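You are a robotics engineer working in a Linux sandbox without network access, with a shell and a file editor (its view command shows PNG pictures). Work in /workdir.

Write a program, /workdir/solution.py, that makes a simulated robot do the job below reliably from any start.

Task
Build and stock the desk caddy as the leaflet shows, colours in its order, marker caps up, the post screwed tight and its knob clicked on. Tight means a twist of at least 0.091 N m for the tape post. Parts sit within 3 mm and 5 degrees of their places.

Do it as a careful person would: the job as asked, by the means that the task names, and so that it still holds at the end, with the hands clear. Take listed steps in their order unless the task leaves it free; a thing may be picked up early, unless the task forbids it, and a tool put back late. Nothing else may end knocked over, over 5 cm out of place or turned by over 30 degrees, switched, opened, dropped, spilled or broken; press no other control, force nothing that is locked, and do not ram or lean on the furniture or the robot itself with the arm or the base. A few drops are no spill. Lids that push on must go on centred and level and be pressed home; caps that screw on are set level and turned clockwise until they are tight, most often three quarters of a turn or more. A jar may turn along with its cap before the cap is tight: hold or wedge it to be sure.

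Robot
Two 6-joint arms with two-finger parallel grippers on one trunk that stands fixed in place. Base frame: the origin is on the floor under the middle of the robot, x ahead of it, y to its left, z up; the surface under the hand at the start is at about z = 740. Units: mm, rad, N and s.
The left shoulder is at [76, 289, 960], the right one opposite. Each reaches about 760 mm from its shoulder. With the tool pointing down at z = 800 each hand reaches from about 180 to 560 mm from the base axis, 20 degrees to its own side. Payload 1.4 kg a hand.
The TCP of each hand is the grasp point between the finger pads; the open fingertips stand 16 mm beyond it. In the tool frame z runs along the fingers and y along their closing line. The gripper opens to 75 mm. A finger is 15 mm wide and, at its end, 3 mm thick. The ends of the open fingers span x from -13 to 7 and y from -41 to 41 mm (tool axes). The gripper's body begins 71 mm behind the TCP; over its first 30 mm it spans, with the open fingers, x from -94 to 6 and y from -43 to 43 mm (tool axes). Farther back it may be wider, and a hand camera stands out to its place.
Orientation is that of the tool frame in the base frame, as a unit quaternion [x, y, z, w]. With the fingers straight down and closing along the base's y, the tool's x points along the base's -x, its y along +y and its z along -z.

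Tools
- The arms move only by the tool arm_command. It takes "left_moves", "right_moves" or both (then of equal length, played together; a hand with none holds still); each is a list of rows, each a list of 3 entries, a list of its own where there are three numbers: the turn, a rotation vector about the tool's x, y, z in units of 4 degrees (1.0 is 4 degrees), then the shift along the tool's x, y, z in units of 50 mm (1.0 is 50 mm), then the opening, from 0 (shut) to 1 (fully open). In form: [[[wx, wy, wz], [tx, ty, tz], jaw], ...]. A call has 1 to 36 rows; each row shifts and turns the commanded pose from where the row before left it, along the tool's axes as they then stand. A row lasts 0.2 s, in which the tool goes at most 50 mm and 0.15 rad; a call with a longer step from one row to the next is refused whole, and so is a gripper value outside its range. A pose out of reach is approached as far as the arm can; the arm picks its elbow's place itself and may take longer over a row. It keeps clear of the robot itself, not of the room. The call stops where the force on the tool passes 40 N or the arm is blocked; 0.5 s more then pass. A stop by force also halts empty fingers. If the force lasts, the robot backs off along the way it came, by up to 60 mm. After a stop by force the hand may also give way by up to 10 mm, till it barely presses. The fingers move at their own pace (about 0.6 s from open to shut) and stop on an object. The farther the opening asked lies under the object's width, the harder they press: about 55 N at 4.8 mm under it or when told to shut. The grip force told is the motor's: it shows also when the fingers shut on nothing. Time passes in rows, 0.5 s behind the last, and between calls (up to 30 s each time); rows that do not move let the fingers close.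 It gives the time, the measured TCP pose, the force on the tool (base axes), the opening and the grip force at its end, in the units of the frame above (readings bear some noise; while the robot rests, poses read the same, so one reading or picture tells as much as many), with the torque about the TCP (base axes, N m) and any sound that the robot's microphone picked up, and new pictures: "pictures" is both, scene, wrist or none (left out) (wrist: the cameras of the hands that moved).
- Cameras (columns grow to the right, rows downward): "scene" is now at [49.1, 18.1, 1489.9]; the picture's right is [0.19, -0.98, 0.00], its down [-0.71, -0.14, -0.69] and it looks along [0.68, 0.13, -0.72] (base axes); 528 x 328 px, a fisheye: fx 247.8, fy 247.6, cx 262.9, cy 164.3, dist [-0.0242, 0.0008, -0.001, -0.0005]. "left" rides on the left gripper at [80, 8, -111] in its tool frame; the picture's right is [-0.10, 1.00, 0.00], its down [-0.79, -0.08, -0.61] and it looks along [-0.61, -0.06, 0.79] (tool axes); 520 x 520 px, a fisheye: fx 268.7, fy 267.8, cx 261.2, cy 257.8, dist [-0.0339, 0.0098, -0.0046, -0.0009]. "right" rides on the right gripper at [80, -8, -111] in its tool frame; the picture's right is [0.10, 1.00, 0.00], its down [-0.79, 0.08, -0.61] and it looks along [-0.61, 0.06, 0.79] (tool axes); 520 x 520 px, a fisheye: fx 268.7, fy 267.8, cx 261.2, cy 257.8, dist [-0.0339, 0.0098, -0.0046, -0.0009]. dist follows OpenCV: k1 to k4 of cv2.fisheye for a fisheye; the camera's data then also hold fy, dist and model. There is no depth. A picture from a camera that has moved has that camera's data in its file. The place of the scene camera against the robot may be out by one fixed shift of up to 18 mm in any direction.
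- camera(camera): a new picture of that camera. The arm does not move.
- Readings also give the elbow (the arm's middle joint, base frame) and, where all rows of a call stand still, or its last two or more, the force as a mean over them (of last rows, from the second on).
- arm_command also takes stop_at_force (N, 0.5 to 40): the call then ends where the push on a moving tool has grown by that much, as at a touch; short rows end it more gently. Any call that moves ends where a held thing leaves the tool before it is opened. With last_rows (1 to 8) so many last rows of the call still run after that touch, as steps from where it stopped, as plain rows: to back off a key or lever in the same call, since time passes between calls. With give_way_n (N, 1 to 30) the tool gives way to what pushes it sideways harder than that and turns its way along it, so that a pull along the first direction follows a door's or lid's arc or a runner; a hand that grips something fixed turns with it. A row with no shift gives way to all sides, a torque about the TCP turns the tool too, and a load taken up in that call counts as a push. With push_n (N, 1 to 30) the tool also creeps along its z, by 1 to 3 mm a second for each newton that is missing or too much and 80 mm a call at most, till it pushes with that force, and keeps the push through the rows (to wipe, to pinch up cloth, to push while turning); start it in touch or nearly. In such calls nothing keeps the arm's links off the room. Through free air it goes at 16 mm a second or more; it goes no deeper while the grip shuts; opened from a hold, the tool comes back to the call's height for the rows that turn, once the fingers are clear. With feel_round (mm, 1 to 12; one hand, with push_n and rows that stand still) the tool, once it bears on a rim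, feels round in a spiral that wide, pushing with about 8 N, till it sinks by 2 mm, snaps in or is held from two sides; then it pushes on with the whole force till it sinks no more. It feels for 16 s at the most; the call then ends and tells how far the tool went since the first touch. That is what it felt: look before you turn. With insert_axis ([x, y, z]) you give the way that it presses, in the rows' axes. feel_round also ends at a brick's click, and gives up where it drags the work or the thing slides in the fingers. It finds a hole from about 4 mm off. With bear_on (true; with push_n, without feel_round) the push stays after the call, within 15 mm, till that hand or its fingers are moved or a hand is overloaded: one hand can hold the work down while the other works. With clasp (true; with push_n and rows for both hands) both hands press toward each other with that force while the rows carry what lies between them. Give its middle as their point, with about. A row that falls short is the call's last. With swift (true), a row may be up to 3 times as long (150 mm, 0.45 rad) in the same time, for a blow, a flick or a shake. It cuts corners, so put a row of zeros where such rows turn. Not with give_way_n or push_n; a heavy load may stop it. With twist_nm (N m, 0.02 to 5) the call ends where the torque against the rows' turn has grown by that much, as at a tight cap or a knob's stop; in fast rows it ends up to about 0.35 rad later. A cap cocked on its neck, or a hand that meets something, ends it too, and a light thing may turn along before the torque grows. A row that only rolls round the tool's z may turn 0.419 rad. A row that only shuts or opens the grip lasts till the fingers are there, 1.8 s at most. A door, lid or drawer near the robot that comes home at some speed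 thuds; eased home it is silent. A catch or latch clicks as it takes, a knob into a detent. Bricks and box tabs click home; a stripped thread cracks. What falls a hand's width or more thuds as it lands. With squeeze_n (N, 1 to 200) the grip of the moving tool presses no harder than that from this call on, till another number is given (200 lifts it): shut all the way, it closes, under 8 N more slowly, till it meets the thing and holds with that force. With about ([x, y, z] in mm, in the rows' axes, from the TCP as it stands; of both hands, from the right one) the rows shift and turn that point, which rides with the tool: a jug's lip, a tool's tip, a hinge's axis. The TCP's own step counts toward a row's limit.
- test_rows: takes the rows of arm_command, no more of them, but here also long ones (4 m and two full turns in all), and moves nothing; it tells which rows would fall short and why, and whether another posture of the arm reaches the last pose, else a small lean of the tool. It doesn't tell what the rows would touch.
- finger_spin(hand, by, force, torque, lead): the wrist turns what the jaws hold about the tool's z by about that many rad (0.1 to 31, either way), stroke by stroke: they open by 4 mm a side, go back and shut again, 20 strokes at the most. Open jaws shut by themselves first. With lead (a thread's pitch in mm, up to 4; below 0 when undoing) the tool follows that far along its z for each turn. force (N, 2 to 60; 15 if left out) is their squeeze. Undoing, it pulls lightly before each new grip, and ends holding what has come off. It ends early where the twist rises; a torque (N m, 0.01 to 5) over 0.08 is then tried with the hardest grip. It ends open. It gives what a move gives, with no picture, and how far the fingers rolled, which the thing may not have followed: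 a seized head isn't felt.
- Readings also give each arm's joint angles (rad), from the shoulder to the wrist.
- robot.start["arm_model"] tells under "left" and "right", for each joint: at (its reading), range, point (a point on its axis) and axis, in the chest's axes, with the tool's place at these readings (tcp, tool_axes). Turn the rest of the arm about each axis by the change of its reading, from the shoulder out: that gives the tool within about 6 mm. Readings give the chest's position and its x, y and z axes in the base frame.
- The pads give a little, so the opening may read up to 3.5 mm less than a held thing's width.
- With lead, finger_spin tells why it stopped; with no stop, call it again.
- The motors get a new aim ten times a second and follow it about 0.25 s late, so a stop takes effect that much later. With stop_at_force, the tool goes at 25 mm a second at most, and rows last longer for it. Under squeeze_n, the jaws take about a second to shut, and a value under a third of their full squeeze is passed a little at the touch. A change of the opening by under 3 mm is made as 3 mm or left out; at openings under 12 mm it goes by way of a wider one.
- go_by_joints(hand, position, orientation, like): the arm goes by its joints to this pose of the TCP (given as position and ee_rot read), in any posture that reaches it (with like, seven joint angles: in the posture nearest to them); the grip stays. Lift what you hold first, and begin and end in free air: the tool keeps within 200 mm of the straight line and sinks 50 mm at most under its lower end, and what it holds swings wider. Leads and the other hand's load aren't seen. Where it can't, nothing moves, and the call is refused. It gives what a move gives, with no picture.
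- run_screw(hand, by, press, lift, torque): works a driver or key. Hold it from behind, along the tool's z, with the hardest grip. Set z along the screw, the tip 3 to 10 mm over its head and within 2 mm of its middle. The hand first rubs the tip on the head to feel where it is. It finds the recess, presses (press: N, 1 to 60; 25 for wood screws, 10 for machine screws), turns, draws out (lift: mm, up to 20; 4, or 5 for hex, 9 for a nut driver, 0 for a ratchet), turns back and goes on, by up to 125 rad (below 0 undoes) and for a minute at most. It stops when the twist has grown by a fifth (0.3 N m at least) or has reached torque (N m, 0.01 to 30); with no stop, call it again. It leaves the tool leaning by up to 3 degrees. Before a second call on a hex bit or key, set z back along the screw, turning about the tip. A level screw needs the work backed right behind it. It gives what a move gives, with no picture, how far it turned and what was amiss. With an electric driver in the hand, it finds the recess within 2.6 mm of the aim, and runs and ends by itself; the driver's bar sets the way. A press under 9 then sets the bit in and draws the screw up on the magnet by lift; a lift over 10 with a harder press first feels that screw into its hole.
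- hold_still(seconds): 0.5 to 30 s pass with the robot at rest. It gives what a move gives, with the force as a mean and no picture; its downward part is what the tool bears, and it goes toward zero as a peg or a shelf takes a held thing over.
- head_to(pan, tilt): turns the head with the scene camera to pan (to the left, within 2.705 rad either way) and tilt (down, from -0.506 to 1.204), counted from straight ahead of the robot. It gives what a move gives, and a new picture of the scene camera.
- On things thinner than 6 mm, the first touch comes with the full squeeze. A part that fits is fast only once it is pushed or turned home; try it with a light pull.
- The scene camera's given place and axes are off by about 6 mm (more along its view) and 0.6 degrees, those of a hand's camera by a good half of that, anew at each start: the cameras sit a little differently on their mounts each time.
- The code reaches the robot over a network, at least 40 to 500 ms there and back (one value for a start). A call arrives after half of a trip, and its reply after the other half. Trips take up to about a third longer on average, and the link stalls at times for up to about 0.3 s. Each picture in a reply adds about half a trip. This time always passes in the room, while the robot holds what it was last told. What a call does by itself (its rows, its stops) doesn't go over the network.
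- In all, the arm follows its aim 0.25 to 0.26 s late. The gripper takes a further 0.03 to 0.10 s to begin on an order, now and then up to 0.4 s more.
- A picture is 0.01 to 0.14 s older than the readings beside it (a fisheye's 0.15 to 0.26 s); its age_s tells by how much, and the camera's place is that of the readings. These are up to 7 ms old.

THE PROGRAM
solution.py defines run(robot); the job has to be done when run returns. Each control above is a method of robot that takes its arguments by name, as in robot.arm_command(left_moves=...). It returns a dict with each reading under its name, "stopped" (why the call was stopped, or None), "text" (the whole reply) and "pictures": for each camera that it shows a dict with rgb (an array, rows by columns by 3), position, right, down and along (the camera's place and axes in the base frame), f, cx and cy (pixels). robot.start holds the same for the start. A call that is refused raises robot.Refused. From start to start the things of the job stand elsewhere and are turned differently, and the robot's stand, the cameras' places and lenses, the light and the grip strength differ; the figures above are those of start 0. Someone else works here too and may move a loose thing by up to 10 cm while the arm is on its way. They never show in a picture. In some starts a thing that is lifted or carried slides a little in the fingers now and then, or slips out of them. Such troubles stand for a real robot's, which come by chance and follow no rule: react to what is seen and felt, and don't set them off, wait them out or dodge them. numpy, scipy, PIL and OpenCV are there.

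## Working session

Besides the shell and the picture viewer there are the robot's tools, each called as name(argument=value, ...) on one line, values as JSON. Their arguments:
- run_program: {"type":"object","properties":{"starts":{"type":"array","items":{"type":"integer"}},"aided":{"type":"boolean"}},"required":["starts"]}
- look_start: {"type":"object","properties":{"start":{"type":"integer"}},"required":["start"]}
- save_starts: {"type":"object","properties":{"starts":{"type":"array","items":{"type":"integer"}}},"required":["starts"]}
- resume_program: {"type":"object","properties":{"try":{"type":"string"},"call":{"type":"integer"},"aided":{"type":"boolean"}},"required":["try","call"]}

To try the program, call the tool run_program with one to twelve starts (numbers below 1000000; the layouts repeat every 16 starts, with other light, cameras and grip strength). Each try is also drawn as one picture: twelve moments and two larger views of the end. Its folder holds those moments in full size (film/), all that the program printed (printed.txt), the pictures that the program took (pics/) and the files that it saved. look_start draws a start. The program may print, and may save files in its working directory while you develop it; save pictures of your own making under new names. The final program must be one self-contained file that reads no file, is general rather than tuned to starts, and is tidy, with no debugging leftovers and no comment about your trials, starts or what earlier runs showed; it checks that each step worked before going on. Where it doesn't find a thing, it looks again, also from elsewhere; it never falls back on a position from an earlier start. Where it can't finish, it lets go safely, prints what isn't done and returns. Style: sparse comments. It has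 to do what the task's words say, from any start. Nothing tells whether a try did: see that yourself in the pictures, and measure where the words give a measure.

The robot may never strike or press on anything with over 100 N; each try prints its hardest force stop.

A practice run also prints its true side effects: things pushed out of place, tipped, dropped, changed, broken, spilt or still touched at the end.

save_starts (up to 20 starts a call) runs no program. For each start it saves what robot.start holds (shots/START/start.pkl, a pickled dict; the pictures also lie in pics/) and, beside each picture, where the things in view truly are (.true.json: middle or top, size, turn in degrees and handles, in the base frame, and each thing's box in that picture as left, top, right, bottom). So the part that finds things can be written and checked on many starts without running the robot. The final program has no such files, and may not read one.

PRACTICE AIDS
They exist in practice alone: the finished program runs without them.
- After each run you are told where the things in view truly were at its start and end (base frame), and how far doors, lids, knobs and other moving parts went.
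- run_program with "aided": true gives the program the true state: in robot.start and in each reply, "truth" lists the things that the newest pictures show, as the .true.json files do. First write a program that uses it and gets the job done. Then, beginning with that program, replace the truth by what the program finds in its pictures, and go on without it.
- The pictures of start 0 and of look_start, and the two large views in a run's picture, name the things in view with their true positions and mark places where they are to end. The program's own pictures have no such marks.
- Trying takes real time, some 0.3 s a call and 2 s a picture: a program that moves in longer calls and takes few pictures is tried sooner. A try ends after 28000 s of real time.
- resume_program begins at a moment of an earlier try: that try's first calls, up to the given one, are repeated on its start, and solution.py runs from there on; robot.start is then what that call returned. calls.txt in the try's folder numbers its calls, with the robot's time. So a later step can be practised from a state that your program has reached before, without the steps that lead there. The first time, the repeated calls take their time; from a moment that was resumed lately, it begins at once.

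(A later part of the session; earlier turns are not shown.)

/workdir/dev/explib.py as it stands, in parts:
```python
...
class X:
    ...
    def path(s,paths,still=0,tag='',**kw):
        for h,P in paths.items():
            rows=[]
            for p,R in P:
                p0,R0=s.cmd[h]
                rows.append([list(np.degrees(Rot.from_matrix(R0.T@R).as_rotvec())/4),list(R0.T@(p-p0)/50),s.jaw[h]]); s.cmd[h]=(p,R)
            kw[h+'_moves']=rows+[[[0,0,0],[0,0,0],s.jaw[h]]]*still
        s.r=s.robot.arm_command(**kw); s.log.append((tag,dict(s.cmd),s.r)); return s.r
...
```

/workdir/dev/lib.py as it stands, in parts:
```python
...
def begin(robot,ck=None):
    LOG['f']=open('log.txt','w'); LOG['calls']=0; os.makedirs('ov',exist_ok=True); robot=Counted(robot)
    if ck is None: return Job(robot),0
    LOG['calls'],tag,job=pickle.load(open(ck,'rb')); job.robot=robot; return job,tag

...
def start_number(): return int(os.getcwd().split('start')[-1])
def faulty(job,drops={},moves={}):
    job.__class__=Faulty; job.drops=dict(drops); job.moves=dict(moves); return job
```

```bash
cd /workdir/dev/src; cat l_job.py k_handler.py
```

```text
# ---------------------------------------------------------------- the job

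PLATE_X, PLATE_Z = GROOVE_X + (SLOTS[2] + SLOTS[3]) / 2, GROOVE_FLOOR + WALL_TOP - 6.3
POST_Z, KNOB_Z, THREAD = BASE_TOP - POST_FOOT, 77.0, 4.3
Step = namedtuple("Step", "kind colour site insert slide", defaults=[0.0])
ATTEMPTS = 9


class Job(Handler):
    def __init__(self, robot):
        super().__init__(robot)
        self.steps, self.placed, self.attempt = [], {}, 0
        self.screwed, self.clicked = 0.0, False

    def run(self):
        try:
            self.prepare()
            checkpoint(self, 0)  #D
            self.build()
        except (Trouble, self.robot.Refused) as trouble:
            print("Giving up:", trouble)
        self.stand_clear()
        undone = [" ".join(filter(None, step[1::-1])) for i, step in enumerate(self.steps) if i not in self.placed]
        print("Not done: " + (", ".join(undone) or "everything") if undone or not self.steps else "The caddy is built and stocked.")

    def prepare(self):
        if self.steps: return  #D
        self.steps = self.list_steps(self.insist(self.read_leaflet, self.insist(self.survey)))

    def build(self):
        for _ in range(3):
            for i in range(len(self.steps)):
                if i not in self.placed:
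                    self.insist(self.take_step, i)
                    checkpoint(self, i + 1)  #D
            self.insist(self.check_caddy)
            if len(self.placed) == len(self.steps):
                return

    def insist(self, task, *arguments):
        for self.attempt in range(ATTEMPTS):
            try:
                if self.attempt:
                    self.recover()
                return task(*arguments)
            except Trouble as trouble:
                note("TROUBLE", trouble)  #D
                if self.attempt == ATTEMPTS - 1:
                    raise

    def stand_clear(self):
        def clear(arm):
            self.recover()
            if arm.held:
                self.let_go(arm, self.attempt < 2)
            self.step_aside(arm)
        for arm in self.arms:
            try:
                self.insist(clear, arm)
            except (Trouble, self.robot.Refused) as trouble:
                print(f"The {arm.name} hand is not clear:", trouble)

    def take_step(self, i):
        step = self.steps[i]
        things = [thing for thing in self.things(step.kind, step.colour) if thing not in self.placed.values()]
        if not any(arm.held for arm in self.arms):
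            self.keep_track()
        for thing in [self.base] + [t.root() for t in things] + things:
            if not thing.known:
                self.find_again(thing, [step.site] * (thing in things))
        there = [thing for thing in things if thing.parent is self.base and step.site.holds(thing, 7 if step.kind == "post" else 3 + LEEWAY.get(step.kind, 0))]
        thing = there[0] if there and (step.kind != "knob" or self.clicked) else self.install(step, things)
        if step.kind == "post":
            self.screw_tight(thing)
        self.placed[i] = thing

    def install(self, step, things):
        arm, site = self.fetch(things, step.site.raised(step.slide), afresh=self.attempt % 4 == 3)
        thing = arm.held
        step.insert(arm, site)
        site = site.raised(-step.slide)
        self.release(arm, site)
        if not site.holds(thing, 3 + LEEWAY.get(thing.kind, 0)):
            raise Trouble(f"the {thing} does not sit right")
        return thing

    def check_caddy(self):
        """Looks at the caddy from several sides; what no view bears out counts as not placed."""
        doubts = {}
        for arm, tool in self.views(self.base.centre() + 40 * Z, 3):
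            self.travel(arm, tool)
            self.sight(arm, self.base, loose(3, 0, 0, 2))
            for i, thing in self.placed.items():
                if thing.match and thing.match.share > 0.3:
                    doubts[i] = doubts.get(i, True) and not thing.match.fits
            note("final", *[f"{thing.kind[:4]}:{thing.match.edges:.2f}/{thing.match.share:.1f}" for thing in self.placed.values() if thing.match])  #D
        note("doubts", [str(self.placed[i]) for i in doubts if doubts[i]])  #D
        for i in doubts:
            if doubts[i]:
                self.placed.pop(i).known = False
        note("errors", *[np.array(self.steps[i].site.error(thing)) for i, thing in self.placed.items()])  #D

    def corner_first(self, arm, site):
        """Sets one corner of a long wall into its groove, slides it to the end and lets the rest follow."""
        depth = site.top
        end = -np.sign(apply(inverse(arm.held.local), arm.camera.local[:3, 3])[0])

        def cornered(inward, aside, height, tilt):
            return shifted(turned(np.eye(4), end * tilt * DEG * Y, 93.5 * end * X), (-end * inward, aside, height))
        self.approach(arm, site, cornered(5, 0, depth + OVER, 3.5))
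        self.enter(arm, site, depth, "y", cornered(5, 0, 0, 3.5), 93.5 * end * X)
        self.guide(arm, site, [cornered(inward, 0, -0.5, 3.5) for inward in np.linspace(4, -2.5, 6)]
                   + [cornered(-2.5 + 2.5 * t, 0.8 * np.sin(8 * np.pi * t), -3 * t, 3.5 * (1 - t)) for t in np.linspace(0, 1, 25)])
        self.report(arm, site, "level")  #D
        self.check_seat(arm, site, 3.5)

    def straight_in(self, arm, site):
        self.lower(arm, site)
        self.check_seat(arm, site, 7)

    def let_slide(self, arm, site):
        """For a roll whose seat lies too deep for the fingers: it slides the last bit down the post."""
        self.lower(arm, site, 2)

    def click_on(self, arm, site):
        self.sounds = ""
        self.lower(arm, site, -2)
        q = arm.angles()
        for newtons in range(6, 48, 4):
            pressed = self.follow(arm, [q, q], False, newtons)
            self.report(arm, site, f"press {newtons}")  #D
            self.clicked = "snap" in self.sounds or "click" in self.sounds
            if self.clicked:
                return
            if not pressed:
                break
        raise Trouble("the knob has not clicked")

    def stroke(self, arm, post, grasp, tools, piece, newtons, limit):
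        """Grips the post, turns it till the twist passes a limit, lets go and turns back; gives the twists on the way."""
        foot, twists = post.pose()[:3, 3], []
        self.sync(arm)
        self.settle(arm, shifted(tools[0], foot))
        self.shut_on(arm, post, grasp)
        foot = np.append(foot[:2], (arm.pose() @ inverse(grasp.tool))[2, 3])
        self.trace(arm, shifted(tools[[0, 0]], foot), False, newtons)
        for i in range(1, len(tools), piece):
            self.trace(arm, shifted(tools[i:i + piece], foot), False, newtons)
            twists.append(arm.torque[2])
            aside = (apply(arm.pose(), PAD) - foot) * (1, 1, 0)
            if twists[-1] > limit or norm(aside) > 6:
                break
        note("  twists", np.array(twists) * 100, "aside", aside, "force", arm.force)  #D
        self.screwed -= rotvec(tools[:i + piece][-1, :3, :3] @ tools[0, :3, :3].T)[2]
        self.relax(arm)
        self.set_jaw(arm, grasp.opening)
        self.trace(arm, shifted(tools[:i + piece][::-1], foot + aside))
        post.loosen(loose(0.1, 0.7, 0.1, 0))
        self.base.loosen(loose(0, 0, 0, 5), foot)
        self.sight(arm, self.base, loose(3, 0, 0, 1))
        return twists

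    def screw_tight(self, post):
        """Turns the post till two strokes running meet a firm twist. Pressing down keeps the base from turning along."""
        arm, grasp, tools = best_arc(self.arms, post)
        note("arc", arm.name, "lean", np.degrees(np.arccos(-grasp.tool[2, 2])), len(tools))  #D
        arm.jaw = grasp.opening
        self.travel(arm, shifted(tools[0], post.pose()[:3, 3] + 32 * Z))
        self.sight(arm, self.base, loose(2, 0, 0, 1))
        free, firm = [0.08] * 3, 0
        for _ in range(60):
            limit = np.median(free) + 0.22
            before = yaw_of(self.base.pose())  #D
            twists = self.stroke(arm, post, grasp, tools, *((1, 15) if self.screwed > 600 * DEG else (3, 4)), limit)
            note("  post", post.local[:3, 3], "base", self.base.pose()[:3, 3], "dragged", wrap(before - yaw_of(self.base.pose())) / DEG, "screwed", self.screwed / DEG)  #D
            free += twists[:-3]
            firm = firm + 1 if twists[-1] > limit and (not firm or len(twists) < 4) else 0
            if firm == 2 and self.screwed > 270 * DEG:
                return self.line(arm, shifted(arm.pose(), 40 * Z), 8)
            if firm == 2:
                while self.screwed > -90 * DEG:
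                    self.stroke(arm, post, grasp, tools[::-1], len(tools), 2, np.inf)
                self.screwed = 0.0
                raise Trouble("the post was cocked")
        raise Trouble("the post does not get tight")

    def list_steps(self, order):
        def at(x, y, z, *entries, yaw=0.0):
            return Site(self.base, flat(x, y, z, yaw), entries)
        far_first = sorted((GROOVE_Y, -GROOVE_Y), key=lambda y: -apply(self.base.pose(), y * Y)[0])
        steps = [Step("long wall", None, at(GROOVE_X, y, GROOVE_FLOOR, (BASE_TOP - GROOVE_FLOOR, "y")), self.corner_first) for y in far_first]
        steps += [Step("cross wall", None, at(GROOVE_X + x, 0, BASE_TOP, (50.8, "x"), (25.6, "y"), yaw=np.pi / 2), self.straight_in) for x in SLOTS]
        steps.append(Step("plate", None, at(PLATE_X, 0, PLATE_Z, (21.3, "x"), (6.3, "y")), self.straight_in))
        steps.append(Step("post", None, at(STUD_X, 0, POST_Z + THREAD, (10, "xy")), self.straight_in))
        for i, colour in enumerate(order["roll"]):
            z = BASE_TOP + i * ROLL_HEIGHT
            steps.append(Step("roll", colour, at(STUD_X, 0, z, (POST_Z + POST_LENGTH - z, "xy")), *[(self.straight_in,), (self.let_slide, ROLL_HEIGHT)][i == 0]))
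        steps.append(Step("knob", None, at(STUD_X, 0, KNOB_Z, (12, "xy")), self.click_on))
        steps += [Step("memo", colour, at(GROOVE_X + (a + b) / 2, 0, BASE_TOP, (65.8, "x"), (50.8, "y")), self.straight_in) for colour, a, b in zip(order["memo"], SLOTS, SLOTS[1:])]
        return steps + [Step("marker", colour, at(PLATE_X + x, 0, BASE_TOP, (60.5, "xy")), self.straight_in) for colour, x in zip(order["marker"], HOLES)]
# ---------------------------------------------------------------- taking, carrying and setting down

SQUEEZE = {"long wall": 200, "cross wall": 200, "plate": 30, "post": 200, "knob": 200, "roll": 15, "memo": 15, "marker": 20}
SPARE, LEEWAY, OVER, HOVER = {"memo": 5}, {"memo": 2, "marker": 2}, 4.0, 14.0
WAYS, ROCKING = {"x": np.array([1, 0.35, 0]), "y": np.array([0.35, 1, 0]), "xy": np.array([1, 1, 0])}, {"plate": 4 * DEG}
GRIP_PLAY = np.array([1, 0.15, 1, 0.25 * DEG, 1.5 * DEG, 0.25 * DEG])
Plan = namedtuple("Plan", "score grasp arm thing stopover takes", defaults=[None, None])


def circling(radii):
    return np.resize(spokes(8), (len(radii), 3)) * radii[:, None]


class Handler(Lookout):
    def lift_of(self, thing):
        """How far a thing has to be lifted to be free."""
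        return 28 + (thing.site.top if thing.site and thing.parent is thing.site.parent else 0)

    def source(self, arm, thing):
        return Station(arm, thing, thing.pose(), self.lift_of(thing))

    def target(self, arm, thing, site):
        return Station(arm, thing, site.pose(), site.top + OVER + HOVER, SPARE.get(thing.kind, 12))

    def free_spots(self, thing):
        """Handy spots on the table with room for a thing, the best first."""
        obstacles = Obstacles(self.arms[0], thing.family(), other_arm=False).points
        spots = grid(np.arange(270, 520, 30), np.arange(-440, 441, 40))
        room = cKDTree(obstacles[obstacles[:, 2] < TABLE + 100, :2]).query(spots)[0] - thing.shape.radius
        merit = np.minimum(room, 70) - 0.2 * np.abs(np.min([norm(spots - shoulder(side)[:2]) for side in (1, -1)], 0) - 320)
        merit[room < 20] = -np.inf
        for _ in range(8):
            if merit.max() > -np.inf:
                spot = spots[np.argmax(merit)]
                merit[norm(spots - spot) < 90] = -np.inf
                yield spot

    def stopovers(self, thing):
        """Free places where a thing can stand to be taken anew."""
        if thing.kind in RACKS:
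            others = cKDTree(np.concatenate([apply(t.pose(), t.shape.skin) for t in self.world.things if t.kind in RACKS and t is not thing]))
            return [site for site in self.berths[thing.kind] if others.query(apply(site.pose(), thing.shape.skin))[0].min() > 10]
        return [Site(None, flat(*spot, 0, turn) @ rest) for spot in self.free_spots(thing) for rest, turns in USUAL_RESTS[thing.kind]
                for turn in np.arange(0, max(turns[-1] - 0.01, 0.01), np.pi / 4)]

    def plans(self, things, site):
        """Ways to get one of some like things to a site, the plainest first: in one go, by a stopover, from hand to hand."""
        kind, loaded = things[0].kind, [arm for arm in self.arms if arm.held in things]
        targets = {arm: self.target(arm, things[0], site) for arm in self.arms}
        sources = [self.source(arm, thing) for arm, thing in product(self.arms, () if loaded else things)]
        yield [Plan(*best_grasp([source, targets[source.arm]], GRASPS[kind]), source.arm, source.thing) for source in sources]
        ends = {arm: target.priced(GRASPS[kind]) for arm, target in targets.items()}
        for grasps in (GRASPS[kind], GRASPS[kind] + AWKWARD[kind]):
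            starts = [(arm, arm.held, [self.hold_of(arm)]) for arm in loaded] + [(s.arm, s.thing, s.priced(grasps)) for s in sources]
            yield [plan for start in starts for plan in self.detours(*start, site, ends)]
        yield self.handovers(starts, ends)
        ways_on = [s for s in self.stopovers(things[0])[:12] if self.onward(things[0], s, ends) > -np.inf]
        yield self.handovers(starts, {arm: sum((self.target(arm, things[0], s).priced(GRASPS[kind]) for s in ways_on), []) for arm in self.arms})

    def handovers(self, starts, takes):
        meetings = [(arm, thing, best_meeting(arm, thing, grasps, self.other(arm), takes[self.other(arm)])) for arm, thing, grasps in starts]
        return [Plan(meeting.score, meeting.given, arm, thing, None, takes[self.other(arm)]) for arm, thing, meeting in meetings if meeting]

    @staticmethod
    def onward(thing, stopover, ends, beat=-np.inf):
        """How well a thing can be taken from a stopover with one of the grasps that suit its site."""
        return max(best_grasp([Station(arm, thing, stopover.pose(), 28 + stopover.top)], grasps, beat)[0] for arm, grasps in ends.items())

    def plan(self, things, site):
        for plans in self.plans(things, site):
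            if any(plan.grasp for plan in plans):
                return max(plans, key=lambda plan: plan.score)
        things[0].known = any(arm.held is things[0] for arm in self.arms)
        raise Trouble(f"no hand can bring the {things[0]}")

    def detours(self, arm, thing, grasps, site, ends):
        """Ever better plans that lead to a stopover from where the thing can go on."""
        best, hope = -np.inf, max((1 - grasp.cost for takes in ends.values() for grasp in takes), default=None)
        stopovers = self.stopovers(thing) if grasps and hope is not None else []
        ways = [norm(s.pose()[:2, 3] - [thing.pose()[:2, 3], site.pose()[:2, 3]]).sum() / 600 for s in stopovers]
        for way, stopover in sorted(zip(ways, stopovers), key=lambda pair: pair[0]):
            score, grasp = best_grasp([self.target(arm, thing, stopover)], grasps, best + way - hope)
            if grasp:
                score += self.onward(thing, stopover, ends, best + way - score) - way
            if score > best:
                best = score
                yield Plan(score, grasp, arm, thing, stopover)

    def hold_of(self, arm):
        return arm.grasp._replace(tool=inverse(arm.held.local), slack=3.5, cost=0.0)

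    def fetch(self, things, site, afresh):
        """Gets one of some like things into a hand so that it can go to a site; gives the hand, and the site turned to suit it."""
        for attempt in range(6):
            for arm in self.arms:
                reach = arm.held in things and (attempt or not afresh) and self.target(arm, arm.held, site).reach(self.hold_of(arm))
                if reach:
                    return arm, site.turned(reach.symmetry)
            _, grasp, arm, thing, stopover, takes = plan = self.plan(things, site)
            note("plan", thing, arm.name, plan.score, "lean", np.degrees(np.arccos(-grasp.tool[2, 2])), grasp.tool[:3, 3], stopover and stopover.pose()[:3, 3], "HANDOVER" * bool(takes))  #D
            if not arm.held:
                self.pick(arm, thing, grasp)
            if takes:
                self.hand_over(arm, takes)
            reach = stopover and self.target(arm, thing, stopover).reach(self.hold_of(arm))
            if reach:
                self.lower(arm, stopover.turned(reach.symmetry))
                self.release(arm, stopover.turned(reach.symmetry))
        raise Trouble(f"the {things[0]} can't be had the right way")

    def hand_over(self, giver, grasps):
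        """Passes a thing to the other hand, which takes it with one of some grasps."""
        thing, taker = giver.held, self.other(giver)
        meeting = best_meeting(giver, thing, [self.hold_of(giver)], taker, grasps)
        if not meeting:
            raise Trouble(f"the {thing} can't be passed on")
        self.travel(giver, meeting.pose @ inverse(thing.local))
        self.loosen_grip(giver, 2)
        self.watch_load(giver, self.look(giver))
        thing.local, taker.jaw = thing.local @ meeting.symmetry, meeting.taken.opening
        tool = thing.pose() @ meeting.taken.tool
        self.travel(taker, tool @ frame(-BACK_OFF * Z), alone=False)
        self.grab(taker, thing, meeting.taken, -tool[:3, 2], 0.2)
        giver.held = None
        self.set_jaw(giver, giver.grasp.opening)
        self.line(giver, giver.pose() @ frame(-BACK_OFF * Z), 8)
        self.loosen_grip(taker, 3)
        self.watch_load(taker, self.look(taker))
        note("  taken", thing.match, "width", taker.width, twist(thing.local @ meeting.taken.tool) / loose(1, 1, 1, 1))  #D

    def sight(self, arm, thing, spread):
        """Checks in a new picture where a thing is."""
        root = thing.root()
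        root.loosen(spread)
        picture = self.look(arm)
        for body, wider in ((root, loose(10, 1, 0, 8)), (thing, loose(2, 2, 4, 2)))[:1 + (thing.kind in GRASPS)]:
            if not seen(thing):
                self.world.seek(picture, body, wider)
        note("  sight", thing, thing.match)  #D
        if not seen(thing):
            lost = thing if seen(root) else root
            lost.known = root.parent is not None
            raise Trouble(f"the {lost} is not where it was")
        return picture

    def watch_load(self, arm, picture):
        """Finds a held thing anew if it has slid in the fingers."""
        thing, before = arm.held, arm.held.local
        for scale in (5, 12):
            if thing.match and not thing.match.fits:
                self.world.seek(picture, thing, scale * GRIP_PLAY, PAD)
                note("  seek load", scale, thing.match, twist(thing.local @ inverse(before)) / loose(1, 1, 1, 1))  #D
        slide = twist(thing.local @ inverse(before))
        if norm(slide[:3]) > 5 or norm(slide[3:]) > 6 * DEG:
            raise Trouble(f"the {thing} has slid in the fingers")

    def pick(self, arm, thing, grasp):
        lift, reach = self.lift_of(thing), self.source(arm, thing).reach(grasp)
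        thing.local, arm.jaw = thing.local @ reach.symmetry, grasp.opening
        self.travel(arm, shifted(reach.tool, lift * Z))
        self.grab(arm, thing, grasp, Z, 1)
        self.line(arm, shifted(arm.pose(), lift * Z), 8)
        self.loosen_grip(arm, 4 if grasp.skew.any() else 1.5)
        self.watch_load(arm, self.look(arm))
        note("  held", thing.match, "width", arm.width, twist(thing.local @ grasp.tool) / loose(1, 1, 1, 1))  #D

    def grab(self, arm, thing, grasp, away, doubt):
        """Closes in on a thing by sight, against a direction, and grips it."""
        self.sight(arm, thing, doubt * loose(4, 0.5, 0, 3))
        self.line(arm, shifted(thing.pose() @ before_shutting(grasp), 12 * away), 8)
        self.sight(arm, thing, loose(0.7, 0.3, 0, 0.3))
        self.settle(arm, thing.pose() @ before_shutting(grasp))
        note("  at grasp", twist(inverse(thing.pose() @ grasp.tool) @ arm.pose()) / loose(1, 1, 1, 1))  #D
        self.shut_on(arm, thing, grasp)
        local = inverse(arm.pose()) @ thing.pose() @ before_shutting(grasp) @ inverse(grasp.tool)
        pad = apply(local, apply(grasp.tool, PAD))
        local = shifted(turned(local, np.cross(local[:3, :3] @ grasp.tool[:3, 1], Y), pad), -pad[1] * Y)
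        thing.root().loosen(loose(2, 0, 0, 1.5))
        thing.put(arm, local, np.zeros(6))
        arm.held, arm.grasp = thing, grasp

    def shut_on(self, arm, thing, grasp):
        self.set_jaw(arm, 0, SQUEEZE[thing.kind])
        note("  width", arm.width, "grip", arm.grip)  #D
        if not -4.2 < arm.width - grasp.width < 2.5:
            self.set_jaw(arm, grasp.opening)
            thing.known = thing.root().parent is not None
            raise Trouble(f"the {thing} is not in the grip")

    def loosen_grip(self, arm, scale):
        """Allows for a held thing having slid and turned between the pads."""
        arm.held.loosen(scale * GRIP_PLAY, PAD)

    def guide(self, arm, site, offsets):
        """Moves the held thing through poses that are given as offsets from its site."""
        if not self.trace(arm, site.off_by(np.array(offsets)) @ inverse(arm.held.local), free=False):
            raise Trouble(f"the {arm.held} has met something")

    def approach(self, arm, site, offset):
        """Brings the held thing to a pose over its site, by sight."""
        thing = arm.held
        self.travel(arm, site.off_by(shifted(offset, HOVER * Z)) @ inverse(thing.local))
        for scale in (1, 0.15):
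            self.loosen_grip(arm, 2 * scale)
            self.watch_load(arm, self.sight(arm, site.parent, scale * loose(4, 1, 0.1, 3)) if site.parent else self.look(arm))
            note("  approach", thing.match, twist(inverse(offset) @ site.offset(arm.held)) / loose(1, 1, 1, 1), "grip", twist(thing.local @ arm.grasp.tool) / loose(1, 1, 1, 1))  #D
            self.line(arm, site.off_by(offset) @ inverse(thing.local), 6)
        note("  ready", twist(inverse(offset) @ site.offset(arm.held)) / loose(1, 1, 1, 1))  #D

    def report(self, arm, site, tag):  #D
        note("  " + tag, twist(site.offset(arm.held)) / loose(1, 1, 1, 1), "force", arm.force)  #D

    def descend(self, arm, site, height):
        """Takes the held thing straight down to a height over its site, in stages."""
        now = site.offset(arm.held)[2, 3]
        for stage in np.array_split(np.append(np.arange(now - 4, height, -4), height), int(abs(now - height) / 22) + 1):
            self.guide(arm, site, [frame(z * Z) for z in stage])
            if site.offset(arm.held)[2, 3] > max(stage[-1], 0) + 5:
                raise Trouble(f"the {arm.held} is held up")

    def enter(self, arm, site, entry, way, stance=np.eye(4), point=np.zeros(3)):
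        """Lowers a point of the held thing past a height, circling so that it finds its way; each try sets in at another spot."""
        def height():
            return (apply(site.offset(arm.held), point) - apply(stance, point))[2]
        swing, top = np.sin(np.linspace(0.3, np.pi, 17)), min(height(), entry + 2)
        for k in range(14):
            if height() < entry - min(4, entry / 2):
                return
            offsets = WAYS[way] * (0.9 * np.sqrt(k) * spin(2, 2.4 * k) @ X + circling(min(1.3 + 0.2 * k, 2.6) * swing))
            tilts = -WAYS[way][[1, 0, 2]] * circling(ROCKING.get(arm.held.kind, 0) * (k > 0) * swing)
            poses = shifted(np.array([turned(stance, tilt, point) for tilt in tilts]), offsets + np.outer(np.linspace(top, entry - 8, 17), Z))
            self.guide(arm, site, np.r_[poses[[0, 0] * (k > 0)], poses])
            note("  entry", entry, apply(site.offset(arm.held), point) - apply(stance, point), arm.force)  #D
            top = max(height(), entry) + 2.5
        raise Trouble(f"the {arm.held} does not go in")

    def lower(self, arm, site, press=3.5):
        """Takes the held thing to a site and lowers it in."""
        self.approach(arm, site, frame((site.top + OVER) * Z))
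        for entry, way in site.entries:
            if site.offset(arm.held)[2, 3] > entry + 7:
                self.descend(arm, site, entry + 2)
            self.enter(arm, site, entry, way)
        self.descend(arm, site, -press)
        self.report(arm, site, "down")  #D

    def check_seat(self, arm, site, mm):
        if site.parent:
            site.parent.loosen(loose(3, 0, 0, 1.5))
        self.loosen_grip(arm, 1.5)
        self.watch_load(arm, self.look(arm))
        self.report(arm, site, "seen")  #D
        if not site.holds(arm.held, mm, 5):
            raise Trouble(f"the {arm.held} does not sit right")

    def release(self, arm, site):
        thing = arm.held
        self.relax(arm)
        arm.held, thing.site = None, site
        thing.put(site.parent, site.local, loose(1, 1.5, 1, 1) if site.parent else loose(1, 0.15, 0.1, 1))
        thing.root().loosen(loose(2, 0, 0, 1))
        self.set_jaw(arm, min(FULL_OPENING, arm.grasp.width + SPARE.get(thing.kind, 12)))
        self.line(arm, shifted(arm.pose(), 40 * Z), 8)
        self.sight(arm, thing, loose(0.5, 0, 0, 0.3))
        note("  released", twist(inverse(site.pose()) @ thing.pose()) / loose(1, 1, 1, 1))  #D

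    def recover(self):
        """Takes the hands out of touch with whatever they were working on."""
        for arm in self.arms:
            if arm.pose()[2, 3] < TABLE + 210 and not self.is_aside(arm):
                self.relax(arm)
                if not arm.held and not arm.jaw:
                    self.set_jaw(arm, min(FULL_OPENING, arm.width + 15))
                low = arm.held.lowest() if arm.held else arm.pose()[2, 3] - 16
                tools = np.array([shifted(arm.pose(), h * Z) for h in np.arange(0, max(TABLE + 100 - low, 20), 6)])
                self.trace(arm, tools[:1 + np.cumprod(ease(arm, tools[1:])[0] > -0.15).sum()], free=False)

    def let_go(self, arm, neatly):
        """Sets a held thing down wherever there is room."""
        for site in self.stopovers(arm.held) if neatly else ():
            reach = self.target(arm, arm.held, site).reach(self.hold_of(arm))
            if reach:
                self.lower(arm, site.turned(reach.symmetry))
                return self.release(arm, site.turned(reach.symmetry))
        self.lay_down(arm)

    def lay_down(self, arm):
        """Lowers a held thing, turned as it is, to the table at a free spot."""
        thing = arm.held
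        for spot in self.free_spots(thing):
            for turn in SPINS[::3]:
                pose = turn @ thing.pose()
                P = apply(pose, thing.shape.points)
                pose = shifted(pose, np.append(spot - P[:, :2].mean(0), TABLE + 2 - P[:, 2].min()))
                tool = pose @ inverse(thing.local)
                eases, qs = ease(arm, np.array([tool, shifted(tool, 40 * Z)]))
                if eases.min() > 0 and Obstacles(arm, other_arm=False).gaps(qs, hand_solids(FULL_OPENING)).min() > 0:
                    self.travel(arm, shifted(tool, 40 * Z))
                    self.line(arm, tool, 6, free=False)
                    arm.held, thing.parent, thing.local, thing.known = None, None, pose, False
                    self.set_jaw(arm, FULL_OPENING)
                    return self.line(arm, shifted(tool, 40 * Z), 8)
        raise Trouble(f"there is no place for the {thing}")
```

```bash
cd /workdir/dev/src; cat i_rig.py j_lookout.py f_arm.py
```

```text
# ---------------------------------------------------------------- the robot

HEAD_TILT = 1.05


def tool_pose(side, place, yaw=0.0, lean=0.0, roll=0.0):
    """A pose of the left hand, or its mirror image for the right: turned, leaning forward and rolled by so many degrees."""
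    return frame(np.multiply(place, (1, side, 1)), rot(Z, side * yaw * DEG) @ rot(Y, -lean * DEG) @ rot(X, -side * roll * DEG) @ DOWN)


ASIDE = ((190, 500, 1010), 50)


class Rig:
    """Moves the arms and takes pictures, keeping the estimate up to date."""

    def __init__(self, robot):
        self.robot, self.world = robot, World()
        self.arms = [Arm(self.world, name, robot.start) for name in ("left", "right")]
        self.head, self.sounds = None, ""

    def call(self, tool, **arguments):
        reply = getattr(self.robot, tool)(**arguments)
        odd(tool, reply); record(self, tool, reply)  #D
        self.sounds += str(reply.get("heard")) * ("heard" in reply)
        for arm in self.arms:
            arm.read(reply)
        if reply["stopped"]:
            for arm in self.arms:
                if arm.name + "_moves" in arguments:
                    self.lose_command(arm)
        for arm in self.arms:
            if arm.held and (arm.width < arm.grasp.width / 2 - 1 or "left the tool" in str(reply["stopped"]) and arm.name + "_moves" in arguments):
                thing, arm.held = arm.held, None
                thing.parent, thing.local, thing.known = None, shifted(thing.pose(), (TABLE - thing.lowest()) * Z), False
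                raise Trouble(f"the {thing} has slipped out of the hand")
        return reply

    def lose_command(self, arm):
        """After a stop the robot goes on from about where the hand is."""
        arm.command = linkage(arm.side, arm.q)[0]

    def other(self, arm):
        return self.arms[arm is self.arms[0]]

    def look(self, arm=None):
        """Takes in a picture of a hand's camera, or of the head's."""
        if arm:
            reply = self.call("arm_command", **{arm.name + "_moves": arm.rows([arm.command])}, pictures="wrist")
            picture = Picture(reply["pictures"][arm.name], arm.camera)
        else:
            data = (self.robot.camera(camera="scene") if self.head else self.call("head_to", pan=0, tilt=HEAD_TILT))["pictures"]["scene"]
            self.head = self.head or Body(self.world, "camera", None, None, camera_pose(data), loose(11, 11, 0.6, 0.6))
            picture = Picture(data, self.head)
        snap(self, picture)  #D
        self.world.look(picture)
        show(self, picture)  #D
        return picture

    def sync(self, arm):
        """Makes the commanded pose exactly known again; the hand has to be in free air."""
        here = linkage(arm.side, np.clip(arm.q + arm.trim, JOINT_LOW + 0.01, JOINT_HIGH - 0.01))[0]
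        with suppress(self.robot.Refused):
            self.call("go_by_joints", hand=arm.name, position=here[:3, 3].tolist(), orientation=Rotation.from_matrix(here[:3, :3]).as_quat().tolist())
            arm.command, arm.push = here, np.zeros(6)

    def play(self, arm, rows, **options):
        """Runs rows; False if the robot has stopped them."""
        for i in range(0, len(rows), 36):
            if self.call("arm_command", **{arm.name + "_moves": rows[i:i + 36]}, **options)["stopped"]:
                return False
        return True

    def follow(self, arm, qs, free=True, newtons=0.0):
        """Takes the joints through a series of angles, one row each."""
        done = self.play(arm, arm.rows(arm.lead(qs, newtons)) + arm.rows([arm.command]))
        if done and free and np.abs(arm.aim - arm.q).max() > 0.06:
            note("SHORT", (arm.aim - arm.q) * 1000)  #D
            self.lose_command(arm)
            arm.berth += 4
            return False
        if done and free:
            arm.learn()
        return done

    def trace(self, arm, tools, free=True, newtons=0.0):
        return self.follow(arm, arm.joints_to(np.array(tools))[0], free, newtons)

    def line(self, arm, tool, stride=12.0, free=True):
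        """Moves the tool straight to a pose, slowing down at the end."""
        start = arm.pose()
        step = twist(inverse(start) @ tool)
        length = max(norm(step[:3]), 250 * norm(step[3:]), 0.1)
        left = np.r_[np.arange(9, length, stride)[::-1], 5, 2.5, 1, 0]
        return self.trace(arm, [blend(tool, start, t) for t in left[left < length] / length], free)

    def settle(self, arm, tool):
        for tolerance in (1.5, 2, 3, 6):
            if not self.line(arm, tool, 8):
                break
            note("   settle", arm.pose()[:3, 3] - tool[:3, 3])  #D
            if norm(arm.pose()[:3, 3] - tool[:3, 3]) < tolerance:
                return
        raise Trouble(f"the {arm.name} hand has met something")

    def bodies(self, arm):
        """The convex bodies that go with a hand as it moves."""
        load = carried(arm.held, arm.held.local) if arm.held else []
        return hand_solids(arm.width if arm.held else max(arm.width, arm.jaw)) + load

    def travel(self, arm, tool, alone=True):
        """Takes the tool to a pose, round everything in the way."""
        if alone:
            self.step_aside(self.other(arm))
        self.sync(arm)
        goal = arm.joints_to(tool)[0]
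        path = plan_path(arm, goal, self.bodies(arm))
        if path is None:
            raise Trouble(f"no free way for the {arm.name} hand")
        ending = goal + np.outer((0.45, 0.2, 0.07, 0), np.r_[[arm.angles()], path][-2] - goal)
        if not self.follow(arm, np.r_[path[:-1], ending]):
            raise Trouble(f"the {arm.name} hand was stopped on its way")

    def is_aside(self, arm):
        return norm(arm.pose()[:3, 3] - tool_pose(arm.side, *ASIDE)[:3, 3]) < 40

    def step_aside(self, arm):
        if not self.is_aside(arm):
            self.sync(arm)
            path = plan_path(arm, arm.joints_to(tool_pose(arm.side, *ASIDE))[0], self.bodies(arm))
            if path is None or not self.follow(arm, path):
                raise Trouble(f"the {arm.name} hand can't get out of the way")

    def set_jaw(self, arm, opening, squeeze=200):
        arm.jaw = float(opening)
        self.play(arm, arm.rows([arm.command] * (5 if squeeze < 200 else 2)), squeeze_n=squeeze)

    def relax(self, arm):
        """Takes the command back to where the hand is, so that it presses on nothing."""
        arm.push = np.zeros(6)
        self.play(arm, arm.rows([linkage(arm.side, arm.q + arm.trim)[0]]))
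# ---------------------------------------------------------------- keeping track of things

SURVEY = (((340, 430, 960), 10, 0, 0), ((470, 400, 960), -15, 22, 10), ((440, 170, 990), 15, 20, -10), ((330, 170, 950), -35, 0, 0))
LANDMARKS = ("leaflet", "base", "long rack", "cross rack", "marker rack", "plate")
LOOKOUTS = grid((300, 520), (-420, -140, 140, 420), [TABLE])
IN_RACK = loose(0.5, 0.1, 0.5, 0.3)
RACKS = {
    "long wall": ("long rack", "teal", grid([0], LONG_RACK, [RACK_FLOOR]), (11.3, "y")),
    "cross wall": ("cross rack", "cream", grid([0], CROSS_RACK, [RACK_FLOOR]), (11.0, "xy")),
    "marker": ("marker rack", PALETTES["marker"], grid(MARKER_RACK, [0], [RACK_FLOOR]), (30.3, "xy")),
}


class Site(namedtuple("Site", "parent local entries", defaults=[()])):
    """A place for a thing, on another or on the table. Its entries are the heights over it at which the thing
    has to find its way in, each with the directions in which the fit is close."""

    @property
    def top(self):
        return self.entries[0][0] if self.entries else 0.0

    def pose(self):
        return self.local if self.parent is None else self.parent.pose() @ self.local

    def axes(self):
        return (np.eye(4) if self.parent is None else self.parent.pose()) @ frame(self.local[:3, 3])

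    def off_by(self, offsets):
        """The poses of a thing that is off this place by some motions, given in upright axes."""
        return self.axes() @ offsets @ frame(R=self.local[:3, :3])

    def offset(self, thing):
        return inverse(self.axes()) @ thing.pose() @ frame(R=self.local[:3, :3].T)

    def raised(self, height):
        return Site(self.parent, shifted(self.local, height * Z), [(entry - height, way) for entry, way in self.entries])

    def turned(self, symmetry):
        return self._replace(local=self.local @ symmetry)

    def error(self, thing):
        """How far a thing is from here, in mm and degrees."""
        offsets = inverse(self.pose() @ SYMMETRIES[thing.kind]) @ thing.pose()
        offset = offsets[np.argmax(offsets[:, 0, 0])]
        tilt = angle_between(offset[:3, 2], Z) if len(offsets) > 2 else norm(rotvec(offset[:3, :3]))
        return norm(apply(offset, thing.shape.centre) - thing.shape.centre), tilt / DEG

    def holds(self, thing, mm=3.0, degrees=5.0):
        return thing.known and np.all(np.less(self.error(thing), (mm, degrees)))


def seen(thing):
    """Whether the last picture shows a thing beyond doubt. Shade hides colours, but a groove has the edges of a wall."""
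    match = thing.match
    if (match is None or match.share < 0.2) and any(seen(part) and part.match.count > 40 for part in thing.family()[1:]):
        return True
    return match is not None and match.fits and (match.colour > 0.08 or match.edges > 0.6 and thing.kind != "long wall")


class Lookout(Rig):
    def __init__(self, robot):
        super().__init__(robot)
        add, self.berths = self.world.add, {}
        for kind, colour in (("leaflet", "white"), ("base", "wood"), ("plate", "wood"), ("post", "wood"), ("knob", "teal"),
                             *[("memo", PALETTES["memo"])] * 2, *[("roll", PALETTES["roll"] + ("grey",))] * 4):
            add(kind, colour)
        for kind, (rack, colour, places, entry) in RACKS.items():
            rack = add(rack, "grey")
            self.berths[kind] = [Site(rack, frame(place) @ turn, [entry]) for place in places for turn in SPINS[::12 if kind == "long wall" else 24]]
            for place in places:
                add(kind, colour, rack, frame(place), IN_RACK).site = Site(rack, frame(place), [entry])
        self.base, rack = self.things("base")[0], self.things("long rack")[0]
        self.berths["cross wall"] += [Site(rack, frame(place), [(11.3, "y")]) for place in grid((-50, 50), LONG_RACK, [RACK_FLOOR])]

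    def things(self, kind, colour=None):
        return [thing for thing in self.world.things if thing.kind == kind and colour in (None, thing.colour)]

    def look(self, arm=None):
        picture = super().look(arm)
        for thing in self.world.things:
            if thing.parent is None and thing.match and thing.match.share > 0.7:
                thing.misses = 0 if thing.match.fits or thing.match.colour > 0.3 else thing.misses + 1
                if thing.misses: note("    miss", thing, thing.match, thing.misses, "far", norm(thing.centre() - picture.eye))  #D
        return picture

    def survey(self):
        """Finds all things; gives the pictures taken."""
        for arm in self.arms:
            self.step_aside(arm)
        pictures = [self.look()]
        self.find_missing(pictures, LANDMARKS)
        self.world.look(pictures[0])
        for arm in self.arms:
            for view, arm.jaw in zip(SURVEY, (FULL_OPENING, 35, 35, FULL_OPENING)):
                self.travel(arm, tool_pose(arm.side, *view))
                pictures.append(self.look(arm))
            self.step_aside(arm)
        if not self.find_missing(pictures, USUAL_RESTS):
            pictures += [picture for point in LOOKOUTS for picture in self.inspect(point, 1)]
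            if not self.find_missing(pictures, USUAL_RESTS):
                raise Trouble("not found: " + ", ".join(thing.kind for thing in self.world.things if not thing.known))
        search = Search(self.world, pictures)
        for wall in self.things("long wall"):
            search.choose(wall, [wall.local, wall.local @ SPINS[12]])
        for kind, colours in PALETTES.items():
            search.name_colours(self.things(kind), colours)
        return pictures

    def find_missing(self, pictures, kinds):
        search = Search(self.world, pictures)
        for kind in sorted(kinds, key=(LANDMARKS + ("memo", "knob", "post", "roll")).index):
            if not all(thing.known for thing in self.things(kind)):
                search.find(self.things(kind))
                note("find", kind, np.array(search.last) * 100)  #D
        return all(thing.known for thing in self.world.things)

    def read_leaflet(self, pictures):
        """The order of the colours of each kind."""
        leaflet = self.things("leaflet")[0]
        for _ in range(3):
            search = Search(self.world, pictures)
            readings = {kind: search.read_order(leaflet, DRAWN[kind], colours) for kind, colours in PALETTES.items()}
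            note("leaflet", readings)  #D
            if min(clearness for _, clearness in readings.values()) > 0.1:
                return {kind: order for kind, (order, _) in readings.items()}
            pictures = pictures + self.inspect(apply(leaflet.pose() @ LEAFLET_PLANE, (20, 90, 0)))
        raise Trouble("the leaflet can't be read")

    def keep_track(self):
        """Follows up loose things that no longer show where they were."""
        self.look()
        for thing in self.world.present():
            if thing.parent is None and thing.misses >= 2:
                thing.loosen(loose(4, 0, 0, 3))
                self.inspect(thing.centre(), 1)
                note("check", thing, thing.match)  #D
                if not seen(thing):
                    try:
                        self.find_again(thing)
                    except Trouble:
                        thing.known, thing.misses = True, -1000

    def views(self, point, count):
        """Free hands, and poses in which their cameras see a place from different sides."""
        turns = np.array([tool_pose(1, (0, 0, 0), yaw, lean) for yaw in range(-180, 180, 20) for lean in (0, 20, 40)])
        options = []
        for arm in self.arms:
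            if not arm.held:
                eye = arm.camera.local[:3, 3]
                tools = np.concatenate([shifted(turns, point - turns[:, :3, :3] @ (eye + far * unit((-0.3, 0, 0.95)))) for far in (270, 340)])
                eases, qs = ease(arm, tools)
                use = np.flatnonzero((eases > 0.1) & (tools[:, 2, 3] > TABLE + 140))
                gaps = Obstacles(arm, other_arm=False).gaps(qs[use], hand_solids(FULL_OPENING)) if len(use) else []
                options += [(eases[i] - norm(apply(tools[i], eye) - point) / 150, arm, tools[i], unit(apply(tools[i], eye) - point))
                            for i, gap in zip(use, gaps) if gap > 20]
        chosen = []
        for _ in range(count if options else 0):
            chosen.append(max(options, key=lambda o: o[0] + 3 * min((norm(o[3] - c[3]) for c in chosen), default=0)))
        return sorted([view[1:3] for view in chosen], key=lambda view: view[0].side)

    def inspect(self, point, count=3):
        pictures = []
        for arm, tool in self.views(point, count):
            arm.jaw = FULL_OPENING
            self.travel(arm, tool)
            pictures.append(self.look(arm))
        return pictures

    def find_again(self, thing, sites=()):
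        """Looks for a thing that is not where it was: first near there, then all over the table."""
        last = np.append(thing.centre()[:2], TABLE + 20)
        sites = [*sites, *self.berths.get(thing.kind, [])]
        pictures, thing.known = [], False
        for points, area in (([last], (last[:2] - 150, last[:2] + 150)), (LOOKOUTS, WORK_AREA)):
            for point in points:
                pictures += self.inspect(point, 3 if len(points) == 1 else 1)
            for arm in self.arms:
                self.step_aside(arm)
            pictures.append(self.look())
            search = Search(self.world, pictures)
            search.find_fallen(thing, area, [site.pose() for site in sites if site.parent.known])
            note("find again", thing, np.array(search.last), thing.known and thing.pose()[:3])  #D
            if thing.known:
                for site in sites:
                    if site.holds(thing):
                        thing.put(site.parent, site.local, loose(1, 1.5, 1.5, 1.5))
                        thing.site = site
                return
        raise Trouble(f"the {thing} is nowhere to be seen")
# ---------------------------------------------------------------- the arms

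FRICTION_BAND = np.array([4.6, 14.5, 8, 5.3, 7.2, 7.4]) * 1e-3
STIFFNESS = np.array([80.0, 80, 80, 40, 15, 15])
OFFSETS, FLEX, PLAY, STAND, WANDER = (slice(6 * i, 6 * i + 6) for i in range(5))
WANDER_SPREAD = np.array([0.08, 0.05, 0.05, 0.1, 0.08, 0.08]) * DEG
BALL_RADIUS = 48.0
BALL = Solid(BALL_RADIUS * unit(grid(*[(-1, 0, 1)] * 3)))


def read_pose(reply, name):
    return frame(reply[name + "_position"], Rotation.from_quat(reply[name + "_ee_rot"]).as_matrix())


def camera_pose(data):
    u, _, vt = np.linalg.svd(np.array([data["right"], data["down"], data["along"]], float).T)
    return frame(data["position"], u @ vt)


class Arm:
    """Where a hand truly is: its joint readings, corrected by errors that the pictures reveal."""

    def __init__(self, world, name, start):
        self.world, self.name, self.side = world, name, 1 if name == "left" else -1
        self.errors = np.zeros(30)
        self.errors[FLEX] = np.array([0, 0.04, 0.04, 0.5, 0.9, 0]) * DEG
        self.errors[PLAY] = np.array([-0.16, -0.04, 0, 0, -0.04, -0.05]) * DEG
        self.at = world.enrol(self, np.r_[np.array([1, 1, 1, 2.5, 2, 2.5, 0, 0.06, 0.08, 0.25, 0.6, 0.5]) * DEG,
                                          np.full(6, 0.03 * DEG), loose(9, 9, 0.5, 0.01), WANDER_SPREAD])
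        self.lag, self.push, self.trim, self.band = np.zeros(6), np.zeros(6), np.zeros(6), FRICTION_BAND
        self.command, self.jaw, self.held, self.grasp, self.berth = read_pose(start, name), FULL_OPENING, None, None, 2.0
        self.q = self.aim = joints_for(self.side, self.command)[0]
        mount = inverse(read_pose(start, name)) @ camera_pose(start["pictures"][name])
        self.camera = Body(world, "camera", None, self, mount, loose(2.8, 2.8, 0.35, 0.35))
        self.fingers = [Body(world, kind, None, self, np.eye(4)) for kind in ("left finger", "right finger")]
        self.palm = Body(world, "palm", None, self, np.eye(4))
        self.read(start)
        world.arms.append(self)

    def read(self, reply):
        q = joints_for(self.side, read_pose(reply, self.name))[0]
        self.lag = np.clip(self.lag + (q - self.q) / 0.003, -1, 1)
        self.unsettle(np.exp(-np.maximum(np.abs(q - self.q) - 0.001, 0) / 0.02))
        self.q, self.width = q, reply[self.name + "_gripper_width"]
        self.force, self.torque = np.array(reply[self.name + "_force"]), np.array(reply[self.name + "_wrist_torque"])
        self.grip = reply[self.name + "_grip_force"]  #D
        for finger, sign in zip(self.fingers, (-1, 1)):
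            finger.local = frame(sign * self.width / 2 * Y)
        self.cached = None

    def unsettle(self, kept, more=1.0):
        at = slice(self.at.start + WANDER.start, self.at.stop)
        self.errors[WANDER] *= kept
        self.world.forget(at, kept * np.ones(6), more * WANDER_SPREAD * np.sqrt(1 - kept ** 2))
        self.cached = None

    def nudge(self, d):
        self.errors += d
        self.cached = None

    def stand(self):
        return frame(shoulder(self.side)) @ motion(self.errors[STAND]) @ frame(-shoulder(self.side))

    def bias(self, q):
        return self.errors[OFFSETS] + self.errors[FLEX] * joint_loads(self.side, q)

    def true_pose(self, q):
        return self.stand() @ linkage(self.side, q + self.bias(q))[0]

    def joints_to(self, T):
        """The angles at which the tool truly has this pose, and the stretch left."""
        q, spare = joints_for(self.side, inverse(self.stand()) @ T)
        return q - self.bias(q - self.bias(q)), spare

    def state(self):
        if self.cached is None:
            loads = joint_loads(self.side, self.q)
            T, points, axes = linkage(self.side, self.angles() + self.bias(self.q))
            stand = self.stand()
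            points, axes = apply(stand, points), axes @ stand[:3, :3].T
            J = np.r_[np.cross(points, axes).T, axes.T]
            self.cached = stand @ T, np.c_[J, J * loads, J * self.lag, adjoint(frame(shoulder(self.side))), J]
        return self.cached

    def pose(self):
        return self.state()[0]

    def jacobian(self):
        J = np.zeros((6, len(self.world.covariance)))
        J[:, self.at] = self.state()[1]
        return J

    def balls(self, q):
        """The centres of balls that cover the links between the shoulder and the hand."""
        _, P, axes = linkage(self.side, q + self.bias(q))
        elbow, wrist, hand = P[..., 2, :], P[..., 3, :], P[..., 4, :]
        bend = elbow + FOREARM[0] * spin(2, -self.side * q[..., 0]) @ spin(1, q[..., 1] + q[..., 2]) @ X
        centres = [P[..., 1, :] + t * (elbow - P[..., 1, :]) for t in (0.4, 0.6, 0.8, 1)] + [wrist, hand]
        centres += [wrist + t * (bend - wrist) for t in (0.2, 0.4, 0.6, 0.8, 1)] + [hand + 58 * self.side * axes[..., 4, :]]
        return apply(self.stand(), np.stack(centres, -2))

    def solids(self):
        """The convex bodies of the whole arm, each with its owner and pose."""
        hand = [(body, solid, body.pose()) for body in self.fingers + [self.palm] for solid in body.shape.solids]
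        return hand + [(self, BALL, frame(centre)) for centre in self.balls(self.q)]

    def blockers(self, picture):
        if picture.camera is self.camera:
            return [entry + (1.5,) for entry in self.solids() if entry[0] is not self and entry[1] not in CAMERA_SOLIDS]
        return [entry + (4.0,) for entry in self.solids()]

    def angles(self):
        """The readings, corrected by the joints' present play."""
        return self.q + self.errors[PLAY] * self.lag + self.errors[WANDER]

    def lead(self, qs, newtons=0.0):
        """The poses to command so that the joints go through these angles in spite of play and friction, pressing down if held up."""
        poses, last = [], self.angles()
        for q in qs:
            self.push = np.where(np.abs(q - last) > 0.0007, np.sign(q - last), 0.6 * self.push)
            self.aim, last = q - self.errors[PLAY] * np.where(np.abs(self.push) == 1, self.push, self.lag) - self.errors[WANDER], q
            T, points, axes = linkage(self.side, q)
            strain = newtons * np.cross(axes, points - T[:3, 3])[:, 2] / 1000 / STIFFNESS
            poses.append(linkage(self.side, np.clip(self.aim + self.band * self.push + self.trim + strain, JOINT_LOW, JOINT_HIGH))[0])
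        return poses

    def learn(self):
        """Adapts the allowance for friction to where a free move has ended."""
        with open("learn.pkl", "ab") as f: pickle.dump((LOG["calls"], self.side, self.aim, self.q, self.push, self.band, self.trim), f)  #D
        miss = np.clip(self.aim - self.q, -0.01, 0.01) * (np.abs(self.push) == 1)
        self.band = np.clip(self.band + 0.04 * miss * self.push, 0.5 * FRICTION_BAND, 2 * FRICTION_BAND)
        self.trim += 0.04 * miss

    def rows(self, poses):
        """The rows that take the command through these poses."""
        rows = []
        for T in poses:
            start, step = self.command, twist(inverse(self.command) @ T)
            count = int(max(norm(step[:3]) / 49, norm(step[3:]) / 0.147)) + 1
            for k in range(count):
                following = blend(start, T, (k + 1) / count)
                step, self.command = twist(inverse(self.command) @ following), following
                rows.append([(step[3:] / (4 * DEG)).tolist(), (step[:3] / 50).tolist(), self.jaw / FULL_OPENING])
        return rows
```

```bash
cd /workdir; cat > solution.py <<'EOT'
import sys; sys.path.insert(0,'/workdir/dev')
from lib import *
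FAULTS={34:({0:0.5,9:0.5},{13:True}),36:({2:0.5,15:0.5},{7:True}),39:({6:0.5,12:0.6},{9:True}),43:({7:0.4,14:0.5},{3:True}),
 40:({1:0.8},{4:'base'}),38:({3:0.3,16:0.3},{6:True}),46:({8:0.7,13:0.3},{15:True}),47:({},{})}
def run(robot):
    job,first=begin(robot); faulty(job,*FAULTS[start_number()]).run()
EOT
cp -r dev/src dev/old/src_037; cat dev/tr.sh; df -h /workdir | tail -1; du -sh runs
```

```text
for d in /workdir/runs/$(printf %03d $1)_*; do echo == $(basename $d) $(stat -c %y $d/log.txt | cut -c12-19); grep -E "TROUBLE|STOPPED|SHORT|doubts \[.+\]|find again|seek|check |ODD|Error" $d/log.txt | grep -v "'snap'}" | cut -c1-${3:-130} | awk '{k=$0; sub(/^\[[0-9]+\]/,"",k); if (k!=p) print; p=k}' | head -${2:-12}; done
/dev/vda        252G  6.0G   76G   8% /
4.6G	runs
```

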